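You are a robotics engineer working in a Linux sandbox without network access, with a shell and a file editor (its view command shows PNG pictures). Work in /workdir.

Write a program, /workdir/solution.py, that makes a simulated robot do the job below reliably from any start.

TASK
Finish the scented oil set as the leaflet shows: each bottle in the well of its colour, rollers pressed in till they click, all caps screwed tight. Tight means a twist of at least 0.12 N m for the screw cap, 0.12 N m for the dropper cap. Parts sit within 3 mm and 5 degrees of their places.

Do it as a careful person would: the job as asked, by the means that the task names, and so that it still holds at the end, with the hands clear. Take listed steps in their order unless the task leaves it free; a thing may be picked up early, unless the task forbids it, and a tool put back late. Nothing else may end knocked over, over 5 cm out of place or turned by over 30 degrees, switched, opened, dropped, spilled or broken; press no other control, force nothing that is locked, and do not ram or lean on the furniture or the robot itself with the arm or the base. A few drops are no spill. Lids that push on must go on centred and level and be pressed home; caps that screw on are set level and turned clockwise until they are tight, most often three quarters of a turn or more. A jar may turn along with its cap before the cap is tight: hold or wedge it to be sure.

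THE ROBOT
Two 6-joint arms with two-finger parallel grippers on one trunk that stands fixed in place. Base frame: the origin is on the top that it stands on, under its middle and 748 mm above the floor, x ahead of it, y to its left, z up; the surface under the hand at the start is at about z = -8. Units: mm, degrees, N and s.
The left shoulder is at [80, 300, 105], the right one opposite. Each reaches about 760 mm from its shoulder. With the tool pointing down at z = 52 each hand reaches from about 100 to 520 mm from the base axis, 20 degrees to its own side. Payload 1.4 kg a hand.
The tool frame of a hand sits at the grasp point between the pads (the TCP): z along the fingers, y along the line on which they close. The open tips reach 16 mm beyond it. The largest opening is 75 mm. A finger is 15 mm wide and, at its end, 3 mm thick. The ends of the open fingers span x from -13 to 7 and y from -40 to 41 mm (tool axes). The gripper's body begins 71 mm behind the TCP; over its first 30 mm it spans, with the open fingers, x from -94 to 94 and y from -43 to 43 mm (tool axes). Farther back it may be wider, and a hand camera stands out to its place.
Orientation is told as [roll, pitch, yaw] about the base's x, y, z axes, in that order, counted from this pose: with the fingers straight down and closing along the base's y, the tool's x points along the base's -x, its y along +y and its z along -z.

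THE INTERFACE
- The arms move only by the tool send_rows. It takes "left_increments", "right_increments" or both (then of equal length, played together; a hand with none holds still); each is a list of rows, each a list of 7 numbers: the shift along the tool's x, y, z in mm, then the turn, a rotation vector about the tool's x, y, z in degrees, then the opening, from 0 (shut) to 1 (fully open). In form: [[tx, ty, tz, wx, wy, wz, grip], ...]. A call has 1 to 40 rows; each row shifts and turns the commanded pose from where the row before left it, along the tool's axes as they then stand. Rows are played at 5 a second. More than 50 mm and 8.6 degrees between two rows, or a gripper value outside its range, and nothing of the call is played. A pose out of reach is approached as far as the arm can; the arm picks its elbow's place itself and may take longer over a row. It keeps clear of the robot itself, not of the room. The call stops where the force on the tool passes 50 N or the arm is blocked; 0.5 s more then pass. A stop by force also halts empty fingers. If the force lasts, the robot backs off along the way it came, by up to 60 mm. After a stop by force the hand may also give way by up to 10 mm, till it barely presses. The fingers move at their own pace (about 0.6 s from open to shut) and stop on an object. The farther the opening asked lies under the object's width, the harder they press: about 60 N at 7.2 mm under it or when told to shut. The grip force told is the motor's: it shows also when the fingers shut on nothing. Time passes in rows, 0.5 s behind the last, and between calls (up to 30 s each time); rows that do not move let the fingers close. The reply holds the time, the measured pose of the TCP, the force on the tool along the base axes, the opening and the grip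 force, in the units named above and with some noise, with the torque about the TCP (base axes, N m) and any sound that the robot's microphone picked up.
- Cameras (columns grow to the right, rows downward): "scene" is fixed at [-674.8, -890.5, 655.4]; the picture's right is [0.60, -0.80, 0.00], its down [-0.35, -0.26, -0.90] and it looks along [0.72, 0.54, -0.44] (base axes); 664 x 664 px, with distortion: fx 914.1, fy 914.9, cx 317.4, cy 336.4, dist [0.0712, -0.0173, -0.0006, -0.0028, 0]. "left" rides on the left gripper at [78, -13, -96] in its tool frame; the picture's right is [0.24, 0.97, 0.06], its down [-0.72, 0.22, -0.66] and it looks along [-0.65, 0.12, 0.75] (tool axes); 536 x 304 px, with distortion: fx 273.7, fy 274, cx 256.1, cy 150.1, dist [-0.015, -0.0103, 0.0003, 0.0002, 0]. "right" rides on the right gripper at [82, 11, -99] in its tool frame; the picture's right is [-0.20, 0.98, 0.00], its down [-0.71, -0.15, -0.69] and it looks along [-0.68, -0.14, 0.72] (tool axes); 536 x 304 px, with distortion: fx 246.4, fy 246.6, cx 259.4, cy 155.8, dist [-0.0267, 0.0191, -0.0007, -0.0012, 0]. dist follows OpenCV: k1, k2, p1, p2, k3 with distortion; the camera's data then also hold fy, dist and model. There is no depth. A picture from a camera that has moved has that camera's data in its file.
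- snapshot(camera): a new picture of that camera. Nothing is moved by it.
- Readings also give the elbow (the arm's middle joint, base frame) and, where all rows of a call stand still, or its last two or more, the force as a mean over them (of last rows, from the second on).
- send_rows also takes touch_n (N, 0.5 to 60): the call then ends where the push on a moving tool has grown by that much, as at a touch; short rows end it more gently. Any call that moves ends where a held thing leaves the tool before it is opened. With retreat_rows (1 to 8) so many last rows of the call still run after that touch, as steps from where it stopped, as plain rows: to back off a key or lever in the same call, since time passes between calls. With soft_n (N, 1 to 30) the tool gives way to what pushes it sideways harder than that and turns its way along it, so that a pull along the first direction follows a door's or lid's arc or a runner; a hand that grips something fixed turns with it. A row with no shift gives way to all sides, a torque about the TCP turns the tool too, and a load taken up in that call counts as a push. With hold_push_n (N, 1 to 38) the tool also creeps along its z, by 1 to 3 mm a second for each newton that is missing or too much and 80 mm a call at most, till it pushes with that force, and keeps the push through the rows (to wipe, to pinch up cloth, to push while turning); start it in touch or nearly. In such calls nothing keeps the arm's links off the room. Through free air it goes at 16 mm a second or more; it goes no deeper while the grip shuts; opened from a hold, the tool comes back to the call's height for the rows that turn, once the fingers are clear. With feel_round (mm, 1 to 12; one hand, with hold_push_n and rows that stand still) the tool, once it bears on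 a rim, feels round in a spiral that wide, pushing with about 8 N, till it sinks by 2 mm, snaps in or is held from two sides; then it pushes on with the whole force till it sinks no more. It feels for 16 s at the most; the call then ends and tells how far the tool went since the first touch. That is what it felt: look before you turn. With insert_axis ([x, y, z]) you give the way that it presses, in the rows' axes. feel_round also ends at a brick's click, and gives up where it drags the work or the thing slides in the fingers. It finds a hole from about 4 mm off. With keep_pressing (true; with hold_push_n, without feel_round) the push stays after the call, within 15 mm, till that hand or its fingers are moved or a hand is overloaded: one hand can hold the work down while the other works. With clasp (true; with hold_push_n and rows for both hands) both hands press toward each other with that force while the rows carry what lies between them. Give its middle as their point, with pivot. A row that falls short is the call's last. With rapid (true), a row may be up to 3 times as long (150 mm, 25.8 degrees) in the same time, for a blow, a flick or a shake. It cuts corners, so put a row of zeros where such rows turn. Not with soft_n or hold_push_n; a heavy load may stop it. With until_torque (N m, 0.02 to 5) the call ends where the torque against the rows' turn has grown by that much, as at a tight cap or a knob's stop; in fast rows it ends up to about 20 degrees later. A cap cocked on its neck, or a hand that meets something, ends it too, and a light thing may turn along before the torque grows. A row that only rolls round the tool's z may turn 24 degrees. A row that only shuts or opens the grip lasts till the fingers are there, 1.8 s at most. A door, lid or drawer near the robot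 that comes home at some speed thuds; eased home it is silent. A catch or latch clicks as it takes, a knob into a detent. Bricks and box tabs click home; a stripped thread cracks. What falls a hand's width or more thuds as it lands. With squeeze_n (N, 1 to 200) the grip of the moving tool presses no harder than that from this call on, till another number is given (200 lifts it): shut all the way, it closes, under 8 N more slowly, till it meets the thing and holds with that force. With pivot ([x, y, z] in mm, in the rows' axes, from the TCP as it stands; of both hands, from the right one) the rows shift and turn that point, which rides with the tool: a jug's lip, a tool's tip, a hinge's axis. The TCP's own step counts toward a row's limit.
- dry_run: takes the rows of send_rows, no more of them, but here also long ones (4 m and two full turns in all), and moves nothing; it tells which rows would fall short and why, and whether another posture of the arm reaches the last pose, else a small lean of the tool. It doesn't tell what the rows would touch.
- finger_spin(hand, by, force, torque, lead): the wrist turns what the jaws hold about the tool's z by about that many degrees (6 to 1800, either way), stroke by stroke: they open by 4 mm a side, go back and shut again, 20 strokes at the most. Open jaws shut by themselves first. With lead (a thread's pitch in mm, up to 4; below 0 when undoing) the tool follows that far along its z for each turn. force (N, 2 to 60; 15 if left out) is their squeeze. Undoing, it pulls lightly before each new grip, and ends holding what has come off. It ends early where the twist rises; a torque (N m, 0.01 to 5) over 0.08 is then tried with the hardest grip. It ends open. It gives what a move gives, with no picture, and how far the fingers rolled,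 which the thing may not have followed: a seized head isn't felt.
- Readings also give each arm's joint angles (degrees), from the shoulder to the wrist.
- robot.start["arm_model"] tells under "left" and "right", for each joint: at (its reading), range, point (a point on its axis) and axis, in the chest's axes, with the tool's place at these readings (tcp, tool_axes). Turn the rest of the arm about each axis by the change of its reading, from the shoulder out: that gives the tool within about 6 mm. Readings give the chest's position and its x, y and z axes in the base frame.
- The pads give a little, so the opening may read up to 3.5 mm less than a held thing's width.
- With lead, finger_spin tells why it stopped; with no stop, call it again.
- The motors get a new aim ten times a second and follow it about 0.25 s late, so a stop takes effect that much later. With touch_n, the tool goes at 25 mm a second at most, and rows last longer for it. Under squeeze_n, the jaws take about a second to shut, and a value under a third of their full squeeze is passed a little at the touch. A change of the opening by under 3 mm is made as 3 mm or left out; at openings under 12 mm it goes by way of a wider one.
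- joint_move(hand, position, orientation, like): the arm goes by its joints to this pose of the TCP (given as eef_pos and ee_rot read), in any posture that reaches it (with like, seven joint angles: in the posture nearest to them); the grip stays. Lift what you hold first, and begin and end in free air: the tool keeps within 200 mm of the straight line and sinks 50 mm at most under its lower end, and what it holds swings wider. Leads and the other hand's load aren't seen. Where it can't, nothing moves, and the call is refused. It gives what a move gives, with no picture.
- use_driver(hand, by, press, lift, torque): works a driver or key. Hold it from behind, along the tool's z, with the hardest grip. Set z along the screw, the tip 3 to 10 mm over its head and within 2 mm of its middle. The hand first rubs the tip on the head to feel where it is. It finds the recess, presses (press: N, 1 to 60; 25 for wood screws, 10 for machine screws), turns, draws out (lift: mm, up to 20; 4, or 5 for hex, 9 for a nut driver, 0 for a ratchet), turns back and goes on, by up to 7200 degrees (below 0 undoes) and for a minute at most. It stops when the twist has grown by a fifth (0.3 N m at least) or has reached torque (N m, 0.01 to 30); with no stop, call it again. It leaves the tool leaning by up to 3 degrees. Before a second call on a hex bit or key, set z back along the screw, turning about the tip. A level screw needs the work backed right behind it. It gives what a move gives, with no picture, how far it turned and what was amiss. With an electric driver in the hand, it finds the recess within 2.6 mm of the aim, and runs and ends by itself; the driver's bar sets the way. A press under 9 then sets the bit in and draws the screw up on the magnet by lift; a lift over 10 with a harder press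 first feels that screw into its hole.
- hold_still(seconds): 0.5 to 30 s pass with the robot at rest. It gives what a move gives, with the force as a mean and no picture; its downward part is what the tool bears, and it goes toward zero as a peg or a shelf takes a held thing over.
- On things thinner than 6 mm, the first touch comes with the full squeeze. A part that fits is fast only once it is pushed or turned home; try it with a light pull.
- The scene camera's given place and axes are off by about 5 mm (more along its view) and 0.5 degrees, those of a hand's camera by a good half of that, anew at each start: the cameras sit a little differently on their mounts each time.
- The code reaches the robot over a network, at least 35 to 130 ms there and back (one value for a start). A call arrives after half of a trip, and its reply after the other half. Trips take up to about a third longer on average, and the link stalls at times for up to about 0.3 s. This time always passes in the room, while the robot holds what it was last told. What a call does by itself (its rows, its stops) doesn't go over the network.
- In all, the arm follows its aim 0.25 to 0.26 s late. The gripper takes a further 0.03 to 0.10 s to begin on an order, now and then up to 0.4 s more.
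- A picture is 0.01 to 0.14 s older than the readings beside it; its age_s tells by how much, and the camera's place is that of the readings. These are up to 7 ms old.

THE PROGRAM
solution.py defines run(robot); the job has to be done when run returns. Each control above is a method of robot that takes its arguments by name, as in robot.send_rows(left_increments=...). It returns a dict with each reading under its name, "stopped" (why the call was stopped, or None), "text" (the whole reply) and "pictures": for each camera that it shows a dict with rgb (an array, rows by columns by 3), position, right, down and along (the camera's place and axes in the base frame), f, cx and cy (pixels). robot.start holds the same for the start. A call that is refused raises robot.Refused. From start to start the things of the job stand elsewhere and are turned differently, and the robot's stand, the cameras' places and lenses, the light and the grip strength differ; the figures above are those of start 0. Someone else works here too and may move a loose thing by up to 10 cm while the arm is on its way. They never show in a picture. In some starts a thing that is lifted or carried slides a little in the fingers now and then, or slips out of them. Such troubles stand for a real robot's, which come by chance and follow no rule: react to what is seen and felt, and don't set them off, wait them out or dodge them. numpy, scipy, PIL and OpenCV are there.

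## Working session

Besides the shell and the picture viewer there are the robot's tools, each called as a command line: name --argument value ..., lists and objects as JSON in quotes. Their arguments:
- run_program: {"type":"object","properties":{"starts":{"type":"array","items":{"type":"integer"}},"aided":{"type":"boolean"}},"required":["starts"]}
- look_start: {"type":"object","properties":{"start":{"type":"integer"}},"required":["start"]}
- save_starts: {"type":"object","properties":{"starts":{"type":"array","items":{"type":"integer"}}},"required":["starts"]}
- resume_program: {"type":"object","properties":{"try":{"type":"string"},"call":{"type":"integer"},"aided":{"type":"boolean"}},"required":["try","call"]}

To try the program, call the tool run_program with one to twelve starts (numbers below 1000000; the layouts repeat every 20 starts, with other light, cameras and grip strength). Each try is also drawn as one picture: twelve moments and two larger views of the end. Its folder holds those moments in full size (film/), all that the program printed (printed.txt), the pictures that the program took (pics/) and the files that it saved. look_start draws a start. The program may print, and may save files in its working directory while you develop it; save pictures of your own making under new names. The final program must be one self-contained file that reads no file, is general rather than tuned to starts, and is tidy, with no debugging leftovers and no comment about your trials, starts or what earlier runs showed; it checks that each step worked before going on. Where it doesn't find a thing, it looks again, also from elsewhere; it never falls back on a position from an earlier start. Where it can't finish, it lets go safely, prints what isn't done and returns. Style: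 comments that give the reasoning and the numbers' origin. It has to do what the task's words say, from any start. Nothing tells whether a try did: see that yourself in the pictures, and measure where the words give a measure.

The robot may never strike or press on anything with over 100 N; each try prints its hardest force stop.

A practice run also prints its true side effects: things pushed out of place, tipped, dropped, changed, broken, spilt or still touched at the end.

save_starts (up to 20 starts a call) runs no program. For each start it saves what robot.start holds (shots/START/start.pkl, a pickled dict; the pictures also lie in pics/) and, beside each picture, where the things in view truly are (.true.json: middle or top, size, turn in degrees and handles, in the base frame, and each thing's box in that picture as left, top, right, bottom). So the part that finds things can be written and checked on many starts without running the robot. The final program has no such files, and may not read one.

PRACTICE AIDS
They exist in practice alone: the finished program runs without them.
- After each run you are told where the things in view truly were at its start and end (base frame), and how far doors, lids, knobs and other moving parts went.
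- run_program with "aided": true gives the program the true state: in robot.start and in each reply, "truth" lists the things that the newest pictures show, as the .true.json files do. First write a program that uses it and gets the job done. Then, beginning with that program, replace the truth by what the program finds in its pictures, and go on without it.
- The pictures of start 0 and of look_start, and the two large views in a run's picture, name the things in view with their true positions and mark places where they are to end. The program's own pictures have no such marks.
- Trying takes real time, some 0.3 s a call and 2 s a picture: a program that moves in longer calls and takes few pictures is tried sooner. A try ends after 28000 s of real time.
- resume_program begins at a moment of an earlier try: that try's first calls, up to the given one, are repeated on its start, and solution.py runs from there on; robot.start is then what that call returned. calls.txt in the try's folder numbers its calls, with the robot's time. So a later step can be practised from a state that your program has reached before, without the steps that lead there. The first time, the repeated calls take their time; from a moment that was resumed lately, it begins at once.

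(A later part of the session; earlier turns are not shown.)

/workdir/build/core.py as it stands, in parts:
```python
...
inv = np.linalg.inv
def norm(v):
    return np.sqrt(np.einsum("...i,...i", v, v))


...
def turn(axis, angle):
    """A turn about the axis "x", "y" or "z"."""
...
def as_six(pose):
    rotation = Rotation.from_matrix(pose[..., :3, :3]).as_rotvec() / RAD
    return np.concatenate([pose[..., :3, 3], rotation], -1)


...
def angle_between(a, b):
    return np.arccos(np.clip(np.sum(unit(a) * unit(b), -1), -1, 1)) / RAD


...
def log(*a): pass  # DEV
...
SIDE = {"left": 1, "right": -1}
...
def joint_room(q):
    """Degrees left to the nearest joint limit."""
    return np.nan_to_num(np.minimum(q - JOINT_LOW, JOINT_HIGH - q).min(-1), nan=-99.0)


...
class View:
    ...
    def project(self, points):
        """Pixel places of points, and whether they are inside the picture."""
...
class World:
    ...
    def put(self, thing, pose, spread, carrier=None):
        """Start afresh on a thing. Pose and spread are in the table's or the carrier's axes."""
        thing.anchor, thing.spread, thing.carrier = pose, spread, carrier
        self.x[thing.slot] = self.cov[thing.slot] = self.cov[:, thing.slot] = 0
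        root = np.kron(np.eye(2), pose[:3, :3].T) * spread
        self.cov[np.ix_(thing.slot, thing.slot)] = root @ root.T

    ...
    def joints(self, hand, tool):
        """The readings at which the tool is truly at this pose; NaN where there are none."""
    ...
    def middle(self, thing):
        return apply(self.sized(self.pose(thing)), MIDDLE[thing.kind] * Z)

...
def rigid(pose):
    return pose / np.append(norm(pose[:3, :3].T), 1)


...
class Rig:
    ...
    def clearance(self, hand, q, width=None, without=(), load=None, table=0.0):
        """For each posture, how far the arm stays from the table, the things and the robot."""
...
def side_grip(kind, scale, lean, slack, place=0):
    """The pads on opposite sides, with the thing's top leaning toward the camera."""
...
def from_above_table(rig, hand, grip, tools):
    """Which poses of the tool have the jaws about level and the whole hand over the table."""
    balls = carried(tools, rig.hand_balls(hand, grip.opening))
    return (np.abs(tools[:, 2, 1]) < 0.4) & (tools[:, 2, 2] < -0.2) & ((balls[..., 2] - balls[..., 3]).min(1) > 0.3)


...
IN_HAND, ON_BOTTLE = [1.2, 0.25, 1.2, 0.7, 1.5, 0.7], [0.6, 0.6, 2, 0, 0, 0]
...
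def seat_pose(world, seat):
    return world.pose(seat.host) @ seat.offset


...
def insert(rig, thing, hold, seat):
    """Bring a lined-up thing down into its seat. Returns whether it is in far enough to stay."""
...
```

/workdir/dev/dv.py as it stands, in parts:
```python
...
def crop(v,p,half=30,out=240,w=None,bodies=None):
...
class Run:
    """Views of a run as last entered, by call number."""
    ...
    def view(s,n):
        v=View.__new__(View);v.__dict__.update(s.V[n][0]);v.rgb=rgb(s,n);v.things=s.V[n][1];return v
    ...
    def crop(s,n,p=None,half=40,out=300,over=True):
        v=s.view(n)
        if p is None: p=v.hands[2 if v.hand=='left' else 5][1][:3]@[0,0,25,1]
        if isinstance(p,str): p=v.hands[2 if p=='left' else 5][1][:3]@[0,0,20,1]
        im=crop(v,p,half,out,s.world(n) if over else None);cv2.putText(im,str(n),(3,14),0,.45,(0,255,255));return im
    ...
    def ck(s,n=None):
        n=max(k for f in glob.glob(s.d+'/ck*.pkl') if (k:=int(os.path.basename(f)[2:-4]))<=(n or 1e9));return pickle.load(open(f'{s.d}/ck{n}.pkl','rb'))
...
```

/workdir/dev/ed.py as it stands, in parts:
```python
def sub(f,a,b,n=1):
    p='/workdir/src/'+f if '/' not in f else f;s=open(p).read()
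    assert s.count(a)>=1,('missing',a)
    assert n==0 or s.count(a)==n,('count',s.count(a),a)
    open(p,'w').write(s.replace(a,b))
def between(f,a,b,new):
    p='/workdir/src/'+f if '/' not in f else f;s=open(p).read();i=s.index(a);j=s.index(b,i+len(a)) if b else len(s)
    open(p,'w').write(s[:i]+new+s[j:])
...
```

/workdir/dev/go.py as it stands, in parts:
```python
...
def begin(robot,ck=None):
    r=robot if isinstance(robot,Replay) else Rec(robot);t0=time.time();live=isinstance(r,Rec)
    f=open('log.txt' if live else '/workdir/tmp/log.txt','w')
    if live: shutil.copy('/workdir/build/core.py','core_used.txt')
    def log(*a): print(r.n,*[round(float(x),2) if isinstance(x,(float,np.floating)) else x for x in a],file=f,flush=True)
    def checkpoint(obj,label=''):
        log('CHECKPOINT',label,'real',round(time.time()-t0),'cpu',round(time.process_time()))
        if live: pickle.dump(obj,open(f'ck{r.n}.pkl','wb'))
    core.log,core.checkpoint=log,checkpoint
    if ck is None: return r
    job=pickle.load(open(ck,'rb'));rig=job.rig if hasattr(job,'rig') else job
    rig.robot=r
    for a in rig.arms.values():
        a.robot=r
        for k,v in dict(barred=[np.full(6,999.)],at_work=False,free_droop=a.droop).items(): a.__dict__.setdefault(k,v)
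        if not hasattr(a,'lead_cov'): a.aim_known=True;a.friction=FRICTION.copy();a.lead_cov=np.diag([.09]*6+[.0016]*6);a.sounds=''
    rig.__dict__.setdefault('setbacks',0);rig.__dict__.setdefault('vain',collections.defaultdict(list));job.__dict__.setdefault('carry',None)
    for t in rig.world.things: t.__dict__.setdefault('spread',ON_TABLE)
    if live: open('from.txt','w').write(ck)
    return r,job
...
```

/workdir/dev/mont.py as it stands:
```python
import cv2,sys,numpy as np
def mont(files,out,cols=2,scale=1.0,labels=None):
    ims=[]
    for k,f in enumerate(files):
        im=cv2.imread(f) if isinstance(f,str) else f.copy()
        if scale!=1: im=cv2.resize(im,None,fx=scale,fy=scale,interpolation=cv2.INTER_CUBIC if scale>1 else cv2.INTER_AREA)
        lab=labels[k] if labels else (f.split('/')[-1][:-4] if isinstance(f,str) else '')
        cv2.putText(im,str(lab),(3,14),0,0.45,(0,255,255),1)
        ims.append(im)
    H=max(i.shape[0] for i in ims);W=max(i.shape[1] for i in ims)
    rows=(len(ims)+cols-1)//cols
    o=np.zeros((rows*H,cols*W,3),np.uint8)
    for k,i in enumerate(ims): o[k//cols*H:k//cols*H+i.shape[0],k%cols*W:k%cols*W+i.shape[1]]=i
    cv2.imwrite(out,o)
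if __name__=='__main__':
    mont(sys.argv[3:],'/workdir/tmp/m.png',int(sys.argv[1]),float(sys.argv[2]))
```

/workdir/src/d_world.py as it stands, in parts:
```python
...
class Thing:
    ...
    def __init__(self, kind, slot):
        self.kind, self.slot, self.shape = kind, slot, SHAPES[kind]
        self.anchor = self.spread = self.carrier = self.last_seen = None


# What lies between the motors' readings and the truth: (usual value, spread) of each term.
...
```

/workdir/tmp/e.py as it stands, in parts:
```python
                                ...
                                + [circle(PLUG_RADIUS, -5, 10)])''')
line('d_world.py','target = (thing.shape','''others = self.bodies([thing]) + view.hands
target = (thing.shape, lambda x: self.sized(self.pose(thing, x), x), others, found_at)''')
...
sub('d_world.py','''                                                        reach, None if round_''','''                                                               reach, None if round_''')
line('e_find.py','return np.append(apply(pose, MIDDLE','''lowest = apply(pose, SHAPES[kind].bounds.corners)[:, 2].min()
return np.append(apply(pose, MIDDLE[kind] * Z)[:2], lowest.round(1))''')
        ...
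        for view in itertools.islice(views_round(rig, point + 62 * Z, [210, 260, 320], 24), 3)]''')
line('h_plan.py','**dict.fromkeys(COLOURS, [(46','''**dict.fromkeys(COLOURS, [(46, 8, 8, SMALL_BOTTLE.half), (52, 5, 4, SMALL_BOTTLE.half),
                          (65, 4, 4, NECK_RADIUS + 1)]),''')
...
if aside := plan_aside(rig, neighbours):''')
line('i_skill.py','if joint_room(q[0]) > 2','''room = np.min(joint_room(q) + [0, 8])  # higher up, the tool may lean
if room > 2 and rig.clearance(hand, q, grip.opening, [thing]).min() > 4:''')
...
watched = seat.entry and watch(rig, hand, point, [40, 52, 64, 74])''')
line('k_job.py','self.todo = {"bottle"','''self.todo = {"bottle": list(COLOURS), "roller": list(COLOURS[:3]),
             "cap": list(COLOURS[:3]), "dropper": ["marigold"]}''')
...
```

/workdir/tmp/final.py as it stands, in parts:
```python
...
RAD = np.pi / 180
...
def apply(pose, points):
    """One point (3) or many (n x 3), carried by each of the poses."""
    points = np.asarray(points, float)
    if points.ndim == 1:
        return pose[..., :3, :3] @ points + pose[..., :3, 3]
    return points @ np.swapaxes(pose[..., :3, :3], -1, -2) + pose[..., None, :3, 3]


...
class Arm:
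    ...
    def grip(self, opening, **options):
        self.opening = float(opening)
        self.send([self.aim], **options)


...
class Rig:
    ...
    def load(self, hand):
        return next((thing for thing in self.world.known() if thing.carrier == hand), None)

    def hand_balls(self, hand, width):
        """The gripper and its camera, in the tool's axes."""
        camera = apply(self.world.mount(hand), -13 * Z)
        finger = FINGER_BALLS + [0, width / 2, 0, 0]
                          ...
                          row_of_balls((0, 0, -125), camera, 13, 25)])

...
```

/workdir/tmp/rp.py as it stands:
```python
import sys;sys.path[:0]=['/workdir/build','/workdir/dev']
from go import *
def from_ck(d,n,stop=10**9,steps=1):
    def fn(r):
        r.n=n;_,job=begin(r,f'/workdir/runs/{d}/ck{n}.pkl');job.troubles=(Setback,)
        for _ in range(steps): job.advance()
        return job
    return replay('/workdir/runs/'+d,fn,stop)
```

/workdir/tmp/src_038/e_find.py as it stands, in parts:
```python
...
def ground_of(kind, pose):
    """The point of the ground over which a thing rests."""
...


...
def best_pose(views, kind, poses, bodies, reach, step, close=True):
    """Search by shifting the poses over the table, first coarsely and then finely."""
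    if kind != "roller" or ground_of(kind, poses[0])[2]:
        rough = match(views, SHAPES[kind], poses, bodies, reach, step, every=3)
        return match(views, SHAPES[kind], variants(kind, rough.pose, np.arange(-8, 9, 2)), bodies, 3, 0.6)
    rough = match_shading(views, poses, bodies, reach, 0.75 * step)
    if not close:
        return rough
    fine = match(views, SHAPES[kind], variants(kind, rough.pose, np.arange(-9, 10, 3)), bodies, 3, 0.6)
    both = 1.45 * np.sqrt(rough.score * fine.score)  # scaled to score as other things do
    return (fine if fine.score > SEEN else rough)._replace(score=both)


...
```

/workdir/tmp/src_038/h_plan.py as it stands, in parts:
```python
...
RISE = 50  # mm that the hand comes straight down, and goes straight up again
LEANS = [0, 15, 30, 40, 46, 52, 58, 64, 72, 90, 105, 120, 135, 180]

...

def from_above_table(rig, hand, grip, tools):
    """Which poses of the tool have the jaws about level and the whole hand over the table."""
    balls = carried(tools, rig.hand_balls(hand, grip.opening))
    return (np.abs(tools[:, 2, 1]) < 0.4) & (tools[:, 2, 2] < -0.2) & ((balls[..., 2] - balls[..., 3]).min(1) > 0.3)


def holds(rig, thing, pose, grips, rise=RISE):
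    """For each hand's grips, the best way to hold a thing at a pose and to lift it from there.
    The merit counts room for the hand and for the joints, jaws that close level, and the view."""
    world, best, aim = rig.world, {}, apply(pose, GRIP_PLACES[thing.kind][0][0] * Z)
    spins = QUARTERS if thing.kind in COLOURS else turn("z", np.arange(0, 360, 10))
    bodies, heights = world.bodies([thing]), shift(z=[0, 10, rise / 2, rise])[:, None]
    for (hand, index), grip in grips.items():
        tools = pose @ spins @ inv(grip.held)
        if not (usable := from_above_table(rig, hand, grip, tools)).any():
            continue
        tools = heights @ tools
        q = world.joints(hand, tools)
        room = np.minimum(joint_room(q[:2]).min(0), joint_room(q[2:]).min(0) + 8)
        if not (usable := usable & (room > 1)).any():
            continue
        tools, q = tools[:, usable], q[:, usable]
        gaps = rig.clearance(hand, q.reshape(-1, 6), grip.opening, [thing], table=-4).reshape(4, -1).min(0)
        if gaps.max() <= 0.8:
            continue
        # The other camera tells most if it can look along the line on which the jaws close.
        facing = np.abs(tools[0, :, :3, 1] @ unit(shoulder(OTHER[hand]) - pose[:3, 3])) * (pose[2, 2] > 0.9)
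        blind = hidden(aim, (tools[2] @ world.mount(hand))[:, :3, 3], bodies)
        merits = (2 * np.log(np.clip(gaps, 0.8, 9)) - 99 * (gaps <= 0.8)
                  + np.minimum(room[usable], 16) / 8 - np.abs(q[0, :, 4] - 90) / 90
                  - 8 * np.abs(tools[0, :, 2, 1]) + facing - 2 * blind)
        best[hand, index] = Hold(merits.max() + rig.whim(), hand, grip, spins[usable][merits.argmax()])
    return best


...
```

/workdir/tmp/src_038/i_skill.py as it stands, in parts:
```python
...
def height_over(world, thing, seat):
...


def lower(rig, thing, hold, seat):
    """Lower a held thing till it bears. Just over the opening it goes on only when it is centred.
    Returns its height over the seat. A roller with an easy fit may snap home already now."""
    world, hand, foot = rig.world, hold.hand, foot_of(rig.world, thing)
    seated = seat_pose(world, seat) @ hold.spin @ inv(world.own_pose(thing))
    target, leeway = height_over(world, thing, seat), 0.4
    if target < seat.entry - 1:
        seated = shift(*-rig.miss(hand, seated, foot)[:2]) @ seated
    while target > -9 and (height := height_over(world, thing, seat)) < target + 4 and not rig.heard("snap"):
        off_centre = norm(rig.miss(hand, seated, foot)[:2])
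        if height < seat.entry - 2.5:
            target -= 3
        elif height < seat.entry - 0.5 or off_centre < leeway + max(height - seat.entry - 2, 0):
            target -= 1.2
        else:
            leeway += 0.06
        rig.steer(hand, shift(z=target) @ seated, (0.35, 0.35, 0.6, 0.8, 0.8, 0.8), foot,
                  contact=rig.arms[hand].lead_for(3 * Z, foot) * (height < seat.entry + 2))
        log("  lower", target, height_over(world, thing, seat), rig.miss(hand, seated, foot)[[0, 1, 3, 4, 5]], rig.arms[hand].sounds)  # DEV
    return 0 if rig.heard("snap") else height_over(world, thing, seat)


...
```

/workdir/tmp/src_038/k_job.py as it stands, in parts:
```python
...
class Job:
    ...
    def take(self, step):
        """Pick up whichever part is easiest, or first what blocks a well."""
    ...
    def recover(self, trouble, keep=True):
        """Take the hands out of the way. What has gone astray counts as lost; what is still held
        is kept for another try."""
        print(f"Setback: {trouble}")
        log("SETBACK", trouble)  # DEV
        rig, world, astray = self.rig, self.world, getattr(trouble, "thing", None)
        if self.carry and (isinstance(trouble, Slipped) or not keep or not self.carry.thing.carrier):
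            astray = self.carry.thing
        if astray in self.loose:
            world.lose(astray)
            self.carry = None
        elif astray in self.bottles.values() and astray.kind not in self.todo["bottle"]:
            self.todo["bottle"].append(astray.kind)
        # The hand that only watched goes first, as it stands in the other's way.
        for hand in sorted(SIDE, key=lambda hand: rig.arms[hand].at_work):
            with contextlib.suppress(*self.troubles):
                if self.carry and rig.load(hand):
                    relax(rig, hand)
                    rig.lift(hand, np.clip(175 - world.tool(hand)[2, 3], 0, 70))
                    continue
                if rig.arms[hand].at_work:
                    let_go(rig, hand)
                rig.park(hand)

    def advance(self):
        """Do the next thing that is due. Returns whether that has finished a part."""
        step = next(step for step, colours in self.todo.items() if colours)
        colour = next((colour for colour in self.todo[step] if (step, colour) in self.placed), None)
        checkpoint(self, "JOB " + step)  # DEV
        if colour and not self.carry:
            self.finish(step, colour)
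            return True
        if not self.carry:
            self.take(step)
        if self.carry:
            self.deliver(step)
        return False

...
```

View /workdir/tmp/a.png

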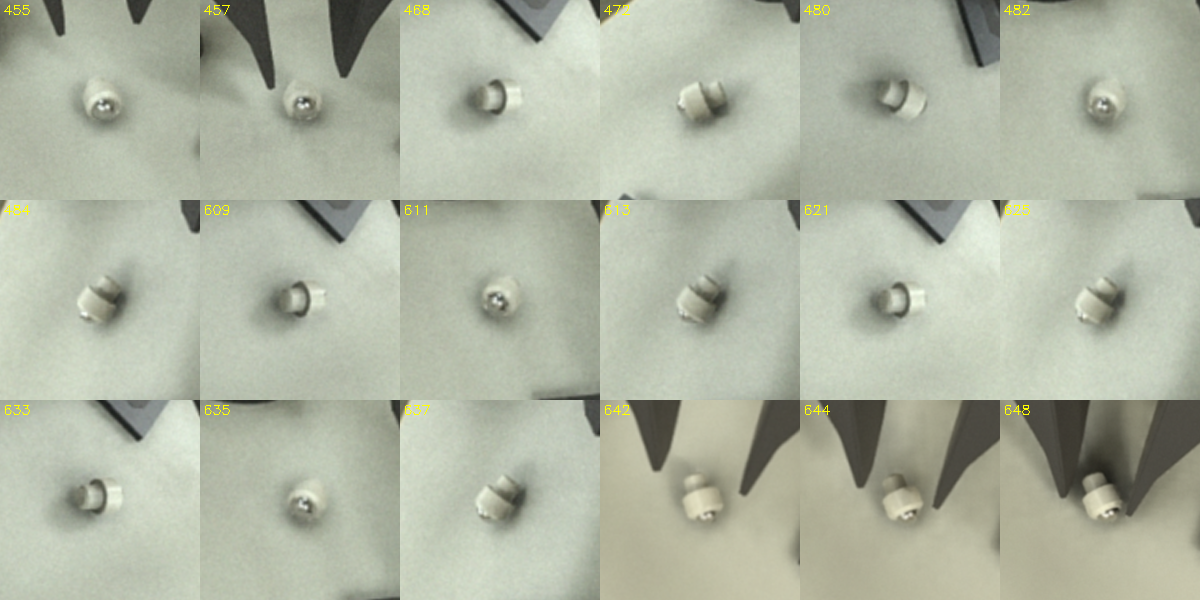

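```bash
cd /workdir && dev/lg2 038_start67 584 700 . 130 | grep -v "^[0-9]* track right" | awk '!($2=="track" && $1==p){print} {if($2=="confirm")p=$1}' | head -60; python3 - <<'EOF'
import sys;sys.path[:0]=['/workdir/build','/workdir/dev']
from dv import *
R=Run('038_start67');p=R.ck(584).world;l=[l for l in R.log if l.startswith('584 plan')][0];print(l)
p=np.array(l.split('[')[1].split(']')[0].split(),float)
ns=[n for n in sorted(R.V) if 584<n<700 and R.view(n).project(p)[1]];ns=[n for n in ns if R.V[n][0]['postures']['left'].width<40 and R.V[n][0]['hand']=='left' or n<600][:15]
ims=[R.crop(n,p,35,280,True) for n in ns];ims+=[0*ims[0]]*(-len(ims)%5)
cv2.imwrite('/workdir/tmp/a.png',np.vstack([np.hstack(ims[i:i+5]) for i in range(0,len(ims),5)]))
EOF
```

```text
584 plan roller [351. 91. 7.] 7.57 left lean 152 slack 7 w 20 6.38 6.38 2 [210. 392.]
587 track left roller [.22 .22 .97] 153 0 [0. 0. -0. 0. -0. -0.]
587 again .23 [2.97 -.11 0.]
587 SETBACK the roller isn't where it was
594 confirm roller [351. 91. 8.] [.48 .28 .97] 139 [-0. 0. -1.] 99
596 confirm roller [351. 91. 8.] [.59 .4 .96] 143 [-0. -0. -1.] 99
598 confirm roller [351. 91. 8.] [.33 0. 0.] 0 [4. 1. -1.] 100
600 plan roller [351. 93. 6.] 7.29 left lean 152 slack 7 w 20 6.11 6.62 16 [280. 394.]
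603 track left roller [.25 .26 .97] 149 6 [-.01 -4.05 -1.98 -2.65 0. 0.]
605 track left roller [.23 .23 .97] 127 0 [0. 0. 0. -0. -0. -0.]
605 again .23 [.45 -.02 0.]
605 SETBACK the roller isn't where it was
612 confirm roller [355. 92. 8.] [.49 .31 .92] 137 [-5. 4. -1.] 89
614 confirm roller [355. 92. 8.] [.55 0. 0.] 0 [-2. -2. -1.] 100
616 confirm roller [355. 92. 8.] [.34 0. 0.] 0 [2. 4. -1.] -70
618 plan roller [353. 94. 7.] 7.72 left lean 152 slack 7 w 20 6.82 6.41 10 [324. 394.]
621 track left roller [.22 .23 .97] 137 0 [0. 0. -0. 0. 0. -0.]
621 again .23 [2.33 -1.92 0.]
621 SETBACK the roller isn't where it was
628 confirm roller [353. 94. 8.] [.33 0. 0.] 0 [4. -1. -1.] -70
630 confirm roller [353. 94. 8.] [.6 .43 .97] 146 [-3. -3. -1.] 103
632 confirm roller [353. 94. 8.] [.5 0. 0.] 0 [1. -8. -1.] 70
634 plan roller [353. 91. 7.] 8.29 left lean 152 slack 7 w 20 7.21 6.79 5 [210. 392.]
637 track left roller [.24 .25 .95] 153 0 [0. -0. -0. -0. 0. -0.]
637 again .65 [3.29 .02 0.]
639 track left roller [.2 .2 .96] 140 0 [0. 0. 0. -0. 0. -0.]
639 again .45 [-1.87 1.47 0.]
643 track left roller [.22 .22 .95] 130 0 [0. 0. 0. -0. 0. 0.]
646 SETBACK the roller isn't where it was
653 confirm roller [354. 93. 8.] [.49 .32 .94] 137 [-10. 6. -1.] 46
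655 confirm roller [354. 93. 8.] [.42 0. 0.] 0 [-13. 4. -1.] 40
657 confirm roller [354. 93. 8.] [.43 0. 0.] 0 [-10. 3. -1.] 40
657 REJECT 104.14
659 plan roller [346. 93. 7.] 4.57 left lean -120 slack 5 w 14 3.06 5.96 15 [280. 432.]
662 track left roller [.23 .23 .95] 132 0 [-0. 0. 0. 0. 0. 0.]
662 again .47 [-4.02 -1.23 0.]
664 track left roller [.22 .23 .89] 133 0 [0. 0. 0. -0. 0. -0.]
664 again .46 [-1.5 3. 0.]
667 track left roller [.21 .22 .9] 133 0 [0. 0. 0. -0. 0. -0.]
675 SETBACK the roller isn't where it was
682 confirm roller [341. 95. 8.] [.54 .33 .91] 135 [-4. 0. -1.] 173
684 confirm roller [341. 95. 8.] [.54 .33 .88] 136 [-3. 2. -1.] 173
686 confirm roller [341. 95. 8.] [.65 .45 .97] 153 [-4. 2. -1.] 173
688 plan roller [338. 96. 7.] 5.18 left lean 100 slack 7 w 9 5.26 7.4 16 [324. 396.]
691 track left roller [.39 .4 .97] 83 0 [.01 .19 .44 -.34 -0. 0.]
693 track left roller [.35 .36 .96] 73 0 [-0. .14 .17 -1.26 -0. 0.]
696 track left roller [.24 .34 .51] 41 0 [0. 0. 0. -0. 0. -0.]
698 gripped 7.8 8.69
699 deliver 0 [324. 396.]
584 plan roller [351.  91.   7.] 7.57 left lean 152 slack 7 w 20 6.38 6.38 2 [210. 392.]
```

View /workdir/tmp/a.png

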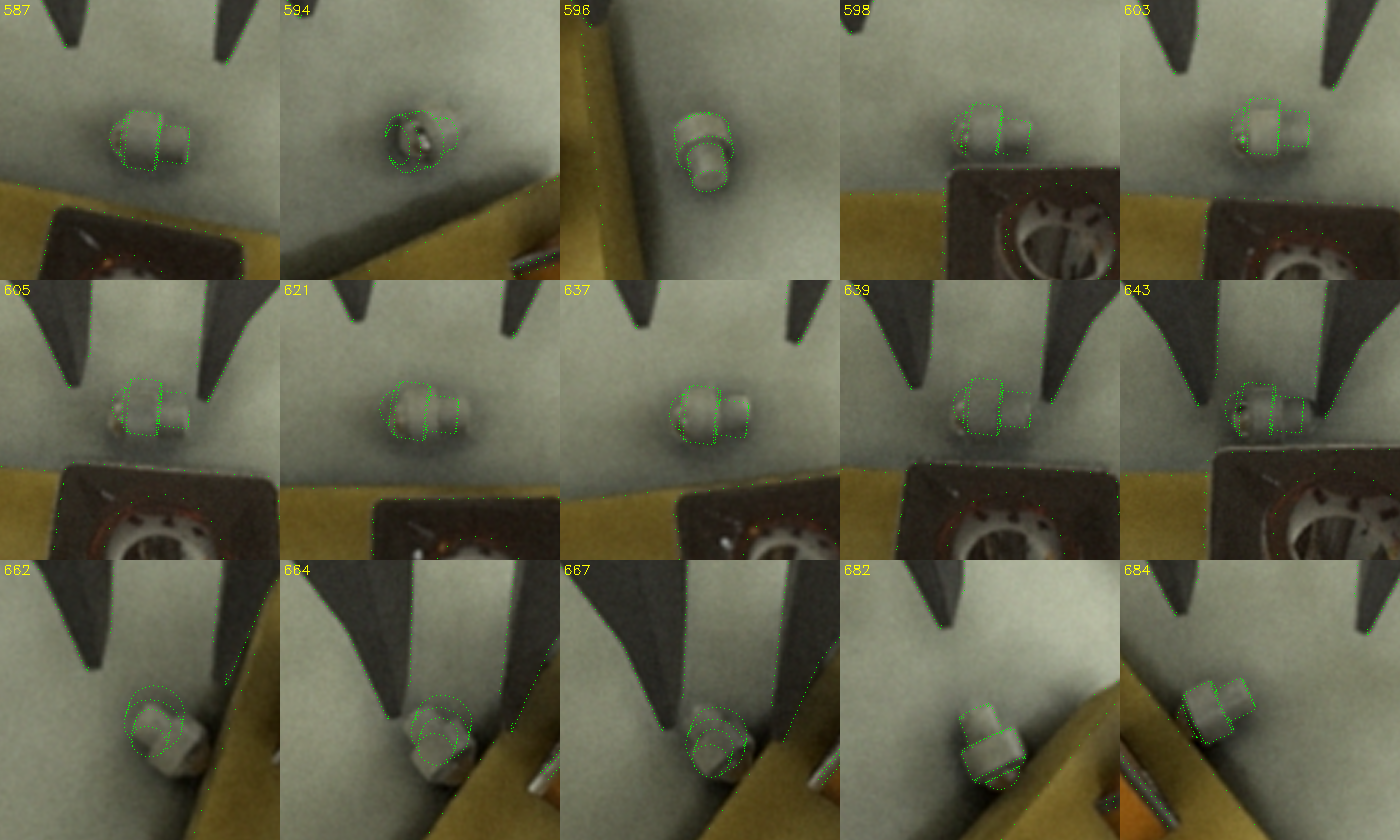

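```bash
cd /workdir && python3 - <<'EOF'
import sys;sys.path.insert(0,'dev')
from ed import *
sub('e_find.py','if kind != "roller" or ground_of(kind, poses[0])[2]:','if kind != "roller" or ground_of(kind, poses[0])[2] > 2:')
sub('d_world.py','''        self.anchor = self.spread = self.carrier = self.last_seen = None
''','''        self.anchor = self.spread = self.carrier = self.last_seen = None
        self.mishaps = {hand: [] for hand in SIDE}  # the postures in which handling it has gone wrong
''')
sub('h_plan.py','''        merits = (2 * np.log(np.clip(gaps, 0.8, 9))''','''        tried = sum(np.exp(-(norm(q[1] - mishap) / 35) ** 2) for mishap in thing.mishaps[hand])
        merits = (2 * np.log(np.clip(gaps, 0.8, 9))''')
sub('h_plan.py','+ facing - 2 * blind)','+ facing - 2 * blind - 2.5 * tried)')
sub('k_job.py','''        if self.carry and (isinstance(trouble, Slipped)''','''        if self.carry:
            self.carry.thing.mishaps[self.carry.take.hand].append(rig.arms[self.carry.take.hand].q)
        if self.carry and (isinstance(trouble, Slipped)''')
EOF
./build.sh; grep -n "WELL_FLOOR\|PIPETTE_LENGTH\|PLUG_LENGTH\|BAR_TOP" src/c_shapes.py | head -5; dev/lg2 038_start61 506 540 . 120 | head -14; dev/lg2 038_start61 665 707 . 120 | grep -v "confirm" | head -20; dev/lg2 038_start63 638 790 'plan|inhand|SETB|gripp|down|measure|press|deliver|again|tap' 130 | head -40; dev/lg2 038_start70 474 616 'plan|inhand|SETB|gripp|down|measure|deliver|again|confirm' 110 | head -30
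```

```text
104:WELL_X, WELL_FLOOR = 8.59, 6
108:BAR_TOP, BAR_HOLES = 15.71, (70, 22.03, -25.94)
116:ROLLER_RADIUS, PLUG_RADIUS, PLUG_LENGTH = 7.37, 4.61, 8
118:COLLAR_RADIUS, BULB_RADIUS, PIPETTE_LENGTH = 12.26, 7.17, 50.11
126:    shape = Shape(box((-half_x, half_x), (-half_y, half_y), (0, WELL_FLOOR)), step=5)
506 plan roller [123. 21. 7.] 8.3 left lean -135 slack 11 w 15 5.01 5.17 2 [178. 40.]
509 track left roller [.19 .19 .97] 137 0 [-0. 0. 0. -0. -0. -0.]
509 again .18 [4.2 -9.69 0.]
509 SETBACK the roller isn't where it was
516 confirm roller [123. 21. 8.] [.24 0. 0.] 0 [-2. -5. -0.] 100
518 confirm roller [123. 21. 8.] [.07 0. 0.] 0 [6. 3. -0.] -80
520 confirm roller [123. 21. 8.] [.13 0. 0.] 0 [4. -13. -0.] 80
532 confirm roller [139. 105. 8.] [.81 .44 .96] 148 [-1. 0. -0.] -136
534 confirm roller [139. 105. 8.] [.64 .27 .97] 135 [-3. 1. -0.] -133
536 confirm roller [139. 105. 8.] [.51 .29 .81] 135 [1. -4. -0.] -129
536 track left roller [.25 .28 .79] 136 6 [.05 4.43 1.42 -3.19 0. 0.]
536 track left roller [.24 .25 .97] 124 0 [0. -0. 0. -0. -0. 0.]
536 track left roller [.42 .43 .97] 147 34 [.13 -2.37 -.46 -1.05 0. 0.]
538 plan roller [139. 103. 7.] 8.99 left lean 105 slack 11 w 15 5.75 5.99 1 [178. 32.]
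665 plan roller [383. -262. 8.] 2.03 right lean 100 slack 7 w 9 3.01 6.06 14 [174. 4.]
668 track right roller [.21 .27 .65] 62 0 [0. -0. 0. -0. 0. 0.]
668 again .21 [-4.05 -4.1 0.]
668 SETBACK the roller isn't where it was
679 track right roller [.22 .27 .69] 124 0 [-0. 0. 0. -0. -0. -0.]
679 track right roller [.26 .31 .69] 126 24 [-6.25 -2.03 6.59 -.34 -0. -.33]
679 track right roller [.3 .35 .75] 99 63 [2.81 1.1 -2.07 .03 -0. .03]
681 plan roller [380. -257. 7.] .3 right lean -120 slack 7 w 9 1.62 6.12 13 [174. 68.]
684 track right roller [.42 .45 .86] 101 8 [3.47 .93 -3.6 -4.22 0. -4.08]
686 track right roller [.46 .54 .72] 95 0 [.28 .58 -.33 -2.05 0. -1.98]
689 track right roller [.31 .56 .3] 96 0 [.01 .01 -.02 .43 0. .42]
693 SETBACK the roller isn't where it was
704 track right roller [.23 .24 .96] 116 0 [0. 0. 0. 0. 0. 0.]
704 track right roller [.28 .29 .97] 134 1 [.01 .79 -1.07 2.26 -0. -0.]
704 track right roller [.16 .16 .9] 134 0 [0. 0. 0. 0. 0. -0.]
706 plan roller [388. -268. 8.] 5.73 right lean 60 slack 7 w 9 5.94 6.23 16 [176. 5.]
638 plan roller [176. -75. 7.] 11.46 right lean -72 slack 11 w 14 5.67 6.5 1 mint
649 gripped 13.3 14.27
658 inhand .15 .26 [-3.75 -2.25 3.]
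660 deliver 0 [208. -70.]
664 inhand .39 .4 [1.5 -.75 6.]
688 down roller 1.31
699 plan roller [211. -72. 7.] 11.42 right lean -72 slack 11 w 14 5.63 6.5 1 mint
702 again .02 [7.71 -11.16 0.]
702 SETBACK the roller isn't where it was
727 plan roller [268. -115. 7.] 7.87 right lean -72 slack 11 w 14 2.75 6.72 1 mint
737 gripped 13.3 14.27
746 inhand .27 .28 [.75 -.75 6.]
748 deliver 0 [178. -76.]
752 inhand .3 .31 [-3. 3. 6.]
771 down roller .45
782 plan roller [176. -72. 7.] 11.14 right lean -72 slack 11 w 14 5.35 6.78 1 mint
474 plan roller [225. -81. 7.] 11.24 right lean -72 slack 11 w 14 5.5 6.44 4 mint
483 gripped 13.0 13.96
492 inhand .34 .34 [0. -.75 3.]
494 deliver 0 [214. -256.]
498 inhand .32 .36 [-3. 6. 9.]
560 down roller .4
565 confirm roller [214. -256. 8.] [.84 .43 .97] 154 [2. 1. -1.] 120
567 confirm roller [214. -256. 8.] [.67 .35 .97] 136 [2. 0. -1.] 123
569 confirm roller [214. -256. 8.] [.69 .35 .97] 134 [2. 2. -1.] 114
571 plan roller [216. -255. 7.] 11.41 right lean -72 slack 11 w 14 5.64 6.44 2 mint
580 gripped 12.8 13.95
589 inhand .29 .29 [.75 -.75 3.]
591 deliver 0 [208. -216.]
595 inhand .35 .36 [-.75 -0. 6.]
605 down roller .75
610 confirm roller [211. -216. 8.] [.85 .5 .97] 151 [1. -1. -1.] 0
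612 confirm roller [211. -216. 8.] [.65 .36 .97] 139 [1. -0. -1.] 3
614 confirm roller [211. -216. 8.] [.82 .42 .97] 139 [1. -1. -1.] -1
616 plan roller [212. -217. 7.] 11.53 right lean -72 slack 11 w 14 5.74 6.44 2 mint
```

```bash
cd /workdir && sed -i "s/t.__dict__.setdefault('spread',ON_TABLE)/t.__dict__.setdefault('mishaps',{h:[] for h in SIDE})/" dev/go.py && dev/lg2 038_start70 492 560 'track|lower|settle' 100 | awk 'NR<14||NR%8==0'; cat > tmp/q1.py <<'EOF'
from rp import *
for d,n,m in (('038_start70',474,492),('038_start70',563,589),('038_start63',638,658),('038_start63',727,746)):
    R=Run(d);job=R.ck(n);rig=job.rig;w=rig.world
    for t in w.things: t.mishaps={h:[] for h in SIDE}
    v=R.view(m);k,p,h=[t for t in v.things if t[2]][0];own=inv(v.hands[5][1])@rigid(p)
    t=[t for t in job.loose if t.kind=='roller'];t=min(t,key=lambda t:0 if t.anchor is None else norm(w.middle(t)-[215,-80,0]));w.put(t,own,IN_HAND,h)
    g=side_grip('roller',w.scale,-72,11);print(as_six(inv(g.held)@own),angle_between(own[:3,2],-Z));g=g._replace(held=own)
    seat=job.seat('roller','mint');tools=seat_pose(w,seat)@turn('z',np.arange(0,360,10))@inv(own);u=from_above_table(rig,h,g,tools);q=w.joints(h,tools);ok=joint_room(q)>1
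    print(u.sum(),ok.sum(),rig.clearance(h,q[ok],g.opening,[t],table=-4),rig.clearance(h,q[ok],g.width,[t],table=-4))
EOF
cd tmp; python3 q1.py 2>&1 | tail | cut -c1-250
```

```text
492 track right roller [.39 .4 .96] 81 2 [-.12 -.07 .1 0. 1.91 -.01]
492 track left roller [.39 .4 .95] 51 2 [-.81 .06 -.19 0. -1. -0.]
492 track left roller [.4 .41 .95] 79 3 [-.19 .09 -.05 0. .36 .01]
492 track left roller [.33 .34 .94] 27 2 [-.05 -0. .01 -.02 .17 .01]
498 track right roller [.36 .39 .87] 91 0 [-.01 -0. .02 .04 .16 -0.]
500 track right roller [.33 .35 .88] 84 0 [-.02 -.02 .02 .18 -.08 -0.]
501 lower 2.8 3.02 [-.36 -.31 .26 -.01 .32] 
502 lower 1.6 1.56 [.53 1.15 .94 -.64 .18] 
503 lower 1.6 2.16 [-.94 -1.28 .06 .21 .59] 
504 lower 1.6 1.38 [.06 .39 .8 -.4 .49] 
505 lower .4 1.02 [-.2 .77 .94 -.36 .75] 
506 lower .4 1.11 [.09 .75 1.03 -.51 .46] 
507 lower .4 1.21 [-.11 .39 1.08 -.58 -.01] 
510 lower -2.0 .53 [-1.07 1. .38 .18 -.13] 
518 lower -2.0 .66 [-1.46 2.87 1.26 .17 .24] 
526 lower -2.0 .71 [-1.24 2.38 1.53 .05 .24] 
534 lower -2.0 .41 [-1.01 2.38 1.66 -.18 .15] 
542 lower -2.0 .56 [-1.13 3.69 1.03 .34 -.1] 
550 lower -2.0 .46 [-1.23 3.59 1.03 .34 -.1] 
558 lower -2.0 .46 [-1.05 3.37 1.03 .34 -.2] 
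[-0.72 -0.07 -0.04  0.    1.71 -0.01] 73.71492122858695
0 15 [-31.   -24.72 -23.15 -24.37 -22.45 -19.96 -19.23 -17.69 -15.49 -12.83  -9.9  -11.17  -4.2   -0.97 -38.87] [-31.   -24.72 -23.15 -24.37 -22.45 -21.67 -20.44 -18.48 -15.99 -13.17 -10.21 -11.17  -4.4   -1.9  -38.87]
[-0.84 -0.03 -0.15  0.15  0.91  0.  ] 72.91279268368173
0 15 [-10.77  -3.3    3.12   4.1    4.1    4.1    4.1    2.25  -7.56  -6.12  -0.15 -11.76  -4.72   4.1    4.1 ] [-10.77  -3.3    0.46   0.39   0.41   0.46   0.35   0.5   -7.56  -6.12  -0.15 -11.76  -4.72   0.41   0.4 ]
[-1.11  0.25  4.81  0.12  3.   -0.  ] 74.99716154593283
0 15 [ -6.    -6.    -6.   -14.65 -22.46  -6.89  -6.    -6.    -6.    -7.69  -6.05 -11.78  -6.    -6.    -6.  ] [ -6.    -6.    -6.   -14.65 -22.46  -6.89  -6.    -6.    -6.    -7.69  -6.05 -11.78  -6.    -6.    -6.  ]
[0.1  0.04 0.53 0.21 0.45 0.  ] 72.44898654637494
36 15 [  4.36   4.36   2.63  -7.51 -18.7   -3.83   4.36   4.36  -2.55  -2.55  -2.45 -14.85  -8.48  -1.61   4.36] [  0.32   0.41   0.35  -7.51 -18.7   -3.83   0.42   0.27  -2.55  -2.55  -2.45 -14.85  -8.48  -1.61   0.42]
```

```bash
cd /workdir && python3 - <<'EOF'
import sys;sys.path.insert(0,'dev')
from ed import *
sub('i_skill.py','target, leeway = height_over(world, thing, seat), 0.4','target, leeway = height_over(world, thing, seat), 0.4 if seat.entry else np.inf')
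between('h_plan.py','def from_above_table(','def holds(','''def from_above_table(rig, hand, grip, tools):
    """Which poses of the tool have the jaws about level and the whole hand over the table.
    A grip that is only planned needs room to turn out 3 degrees otherwise."""
    own = rig.hand_balls(hand, grip.opening)
    margins = 0.3 + own[:, 3] + 3 * RAD * np.maximum(-own[:, 2], 0) * (not rig.load(hand))
    over = (apply(tools, own[:, :3])[..., 2] > margins).all(1)
    return over & (np.abs(tools[:, 2, 1]) < 0.4) & (tools[:, 2, 2] < -0.15)


''')
sub('h_plan.py','58, 64, 72, 90','58, 63, 68, 73, 90')
EOF
./build.sh; dev/use; rm -rf tmp/src_039; cp -r src tmp/src_039; dev/final tmp/final.py; python3 tmp/lint.py | tail -5; sed -n 1,30p dev/plansim.py | head -40
```

```text
2861 lines, longest 116
unused in table_maps {'total'}
unused in match_shading {'score'}
[]
import sys;sys.path[:0]=['/workdir/build','/workdir/dev']
from dv import *
import core
class Fake:
    Refused=KeyError
    def __init__(s,st): s.start=st
def prepare(s):
    c=load(s);w=c['w'];V=c['views']+c['close'];w.fixtures=list(ROBOT_BASE);rack=w.things[0];rack.shape=SHAPES['rack'];rack.last_seen=None;rack.spread=ON_TABLE
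    find_holder(w,V);wells=read_labels(w,rack,V);done=[]
    for t in sorted(c['truth'],key=lambda t:t['kind']=='roller'):
        k=t['kind']
        if k not in PARTS or any(k==a and norm(np.subtract(b,t['centre']))<8 for a,b in done) or sum(a==k for a,b in done)>=PARTS[k]: continue
        done.append((k,t['centre']));p=np.array(t['centre'])*[1,1,0]-[4,0,0];P=shift(*p)@w.sized(np.eye(4))@resting_poses(k,10)
        if room_at(p+8*Z,[(rack.shape,w.sized(w.pose(rack)))])<5 and t['foot_top_z'][0]>min(x['foot_top_z'][0] for x in c['truth'])+3: print(s,'raised',k);continue
        f=best_pose(best_views(V,p+14*Z,w.bodies(),4),k,P,w.bodies(),10,1.4,False);w.put(w.add(k),rigid(f.pose),ON_TABLE)
    st={k:v for k,v in c['start'].items()};pickle.dump((st,w,wells),open(f'/workdir/cache/p{s}.pkl','wb'))
def mk(s):
    st,w,wells=load(f'p{s}');job=Job(Fake(st));job.world=job.rig.world=w;w.fixtures[:3]=ROBOT_BASE
    for h,a in job.rig.arms.items(): a.q=mirrored(h,[-40,-25,110,70,90,0]);a.width=25;a.listener=w.set_posture;a.report()
    job.rack,job.wells=w.things[0],wells;job.loose=[t for t in w.things if t.kind in PARTS];job.bottles={t.kind:t for t in job.loose}
    return job
def sim(s):
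    job=mk(s);w=job.world;o=[];t0=time.time()
    for step,cols in job.todo.items():
        for _ in range(16):
            if not cols: break
            seats={c:job.seat(step,c) for c in cols};opt=[(t,c) for t in job.loose for c in cols if t.kind in(step,c) and (step=='bottle')==(t.kind in COLOURS)]
            if not opt: o.append('none '+step);break
            try: p=plan_carry(job.rig,opt,seats,job.loose)
            except NoWay:
```

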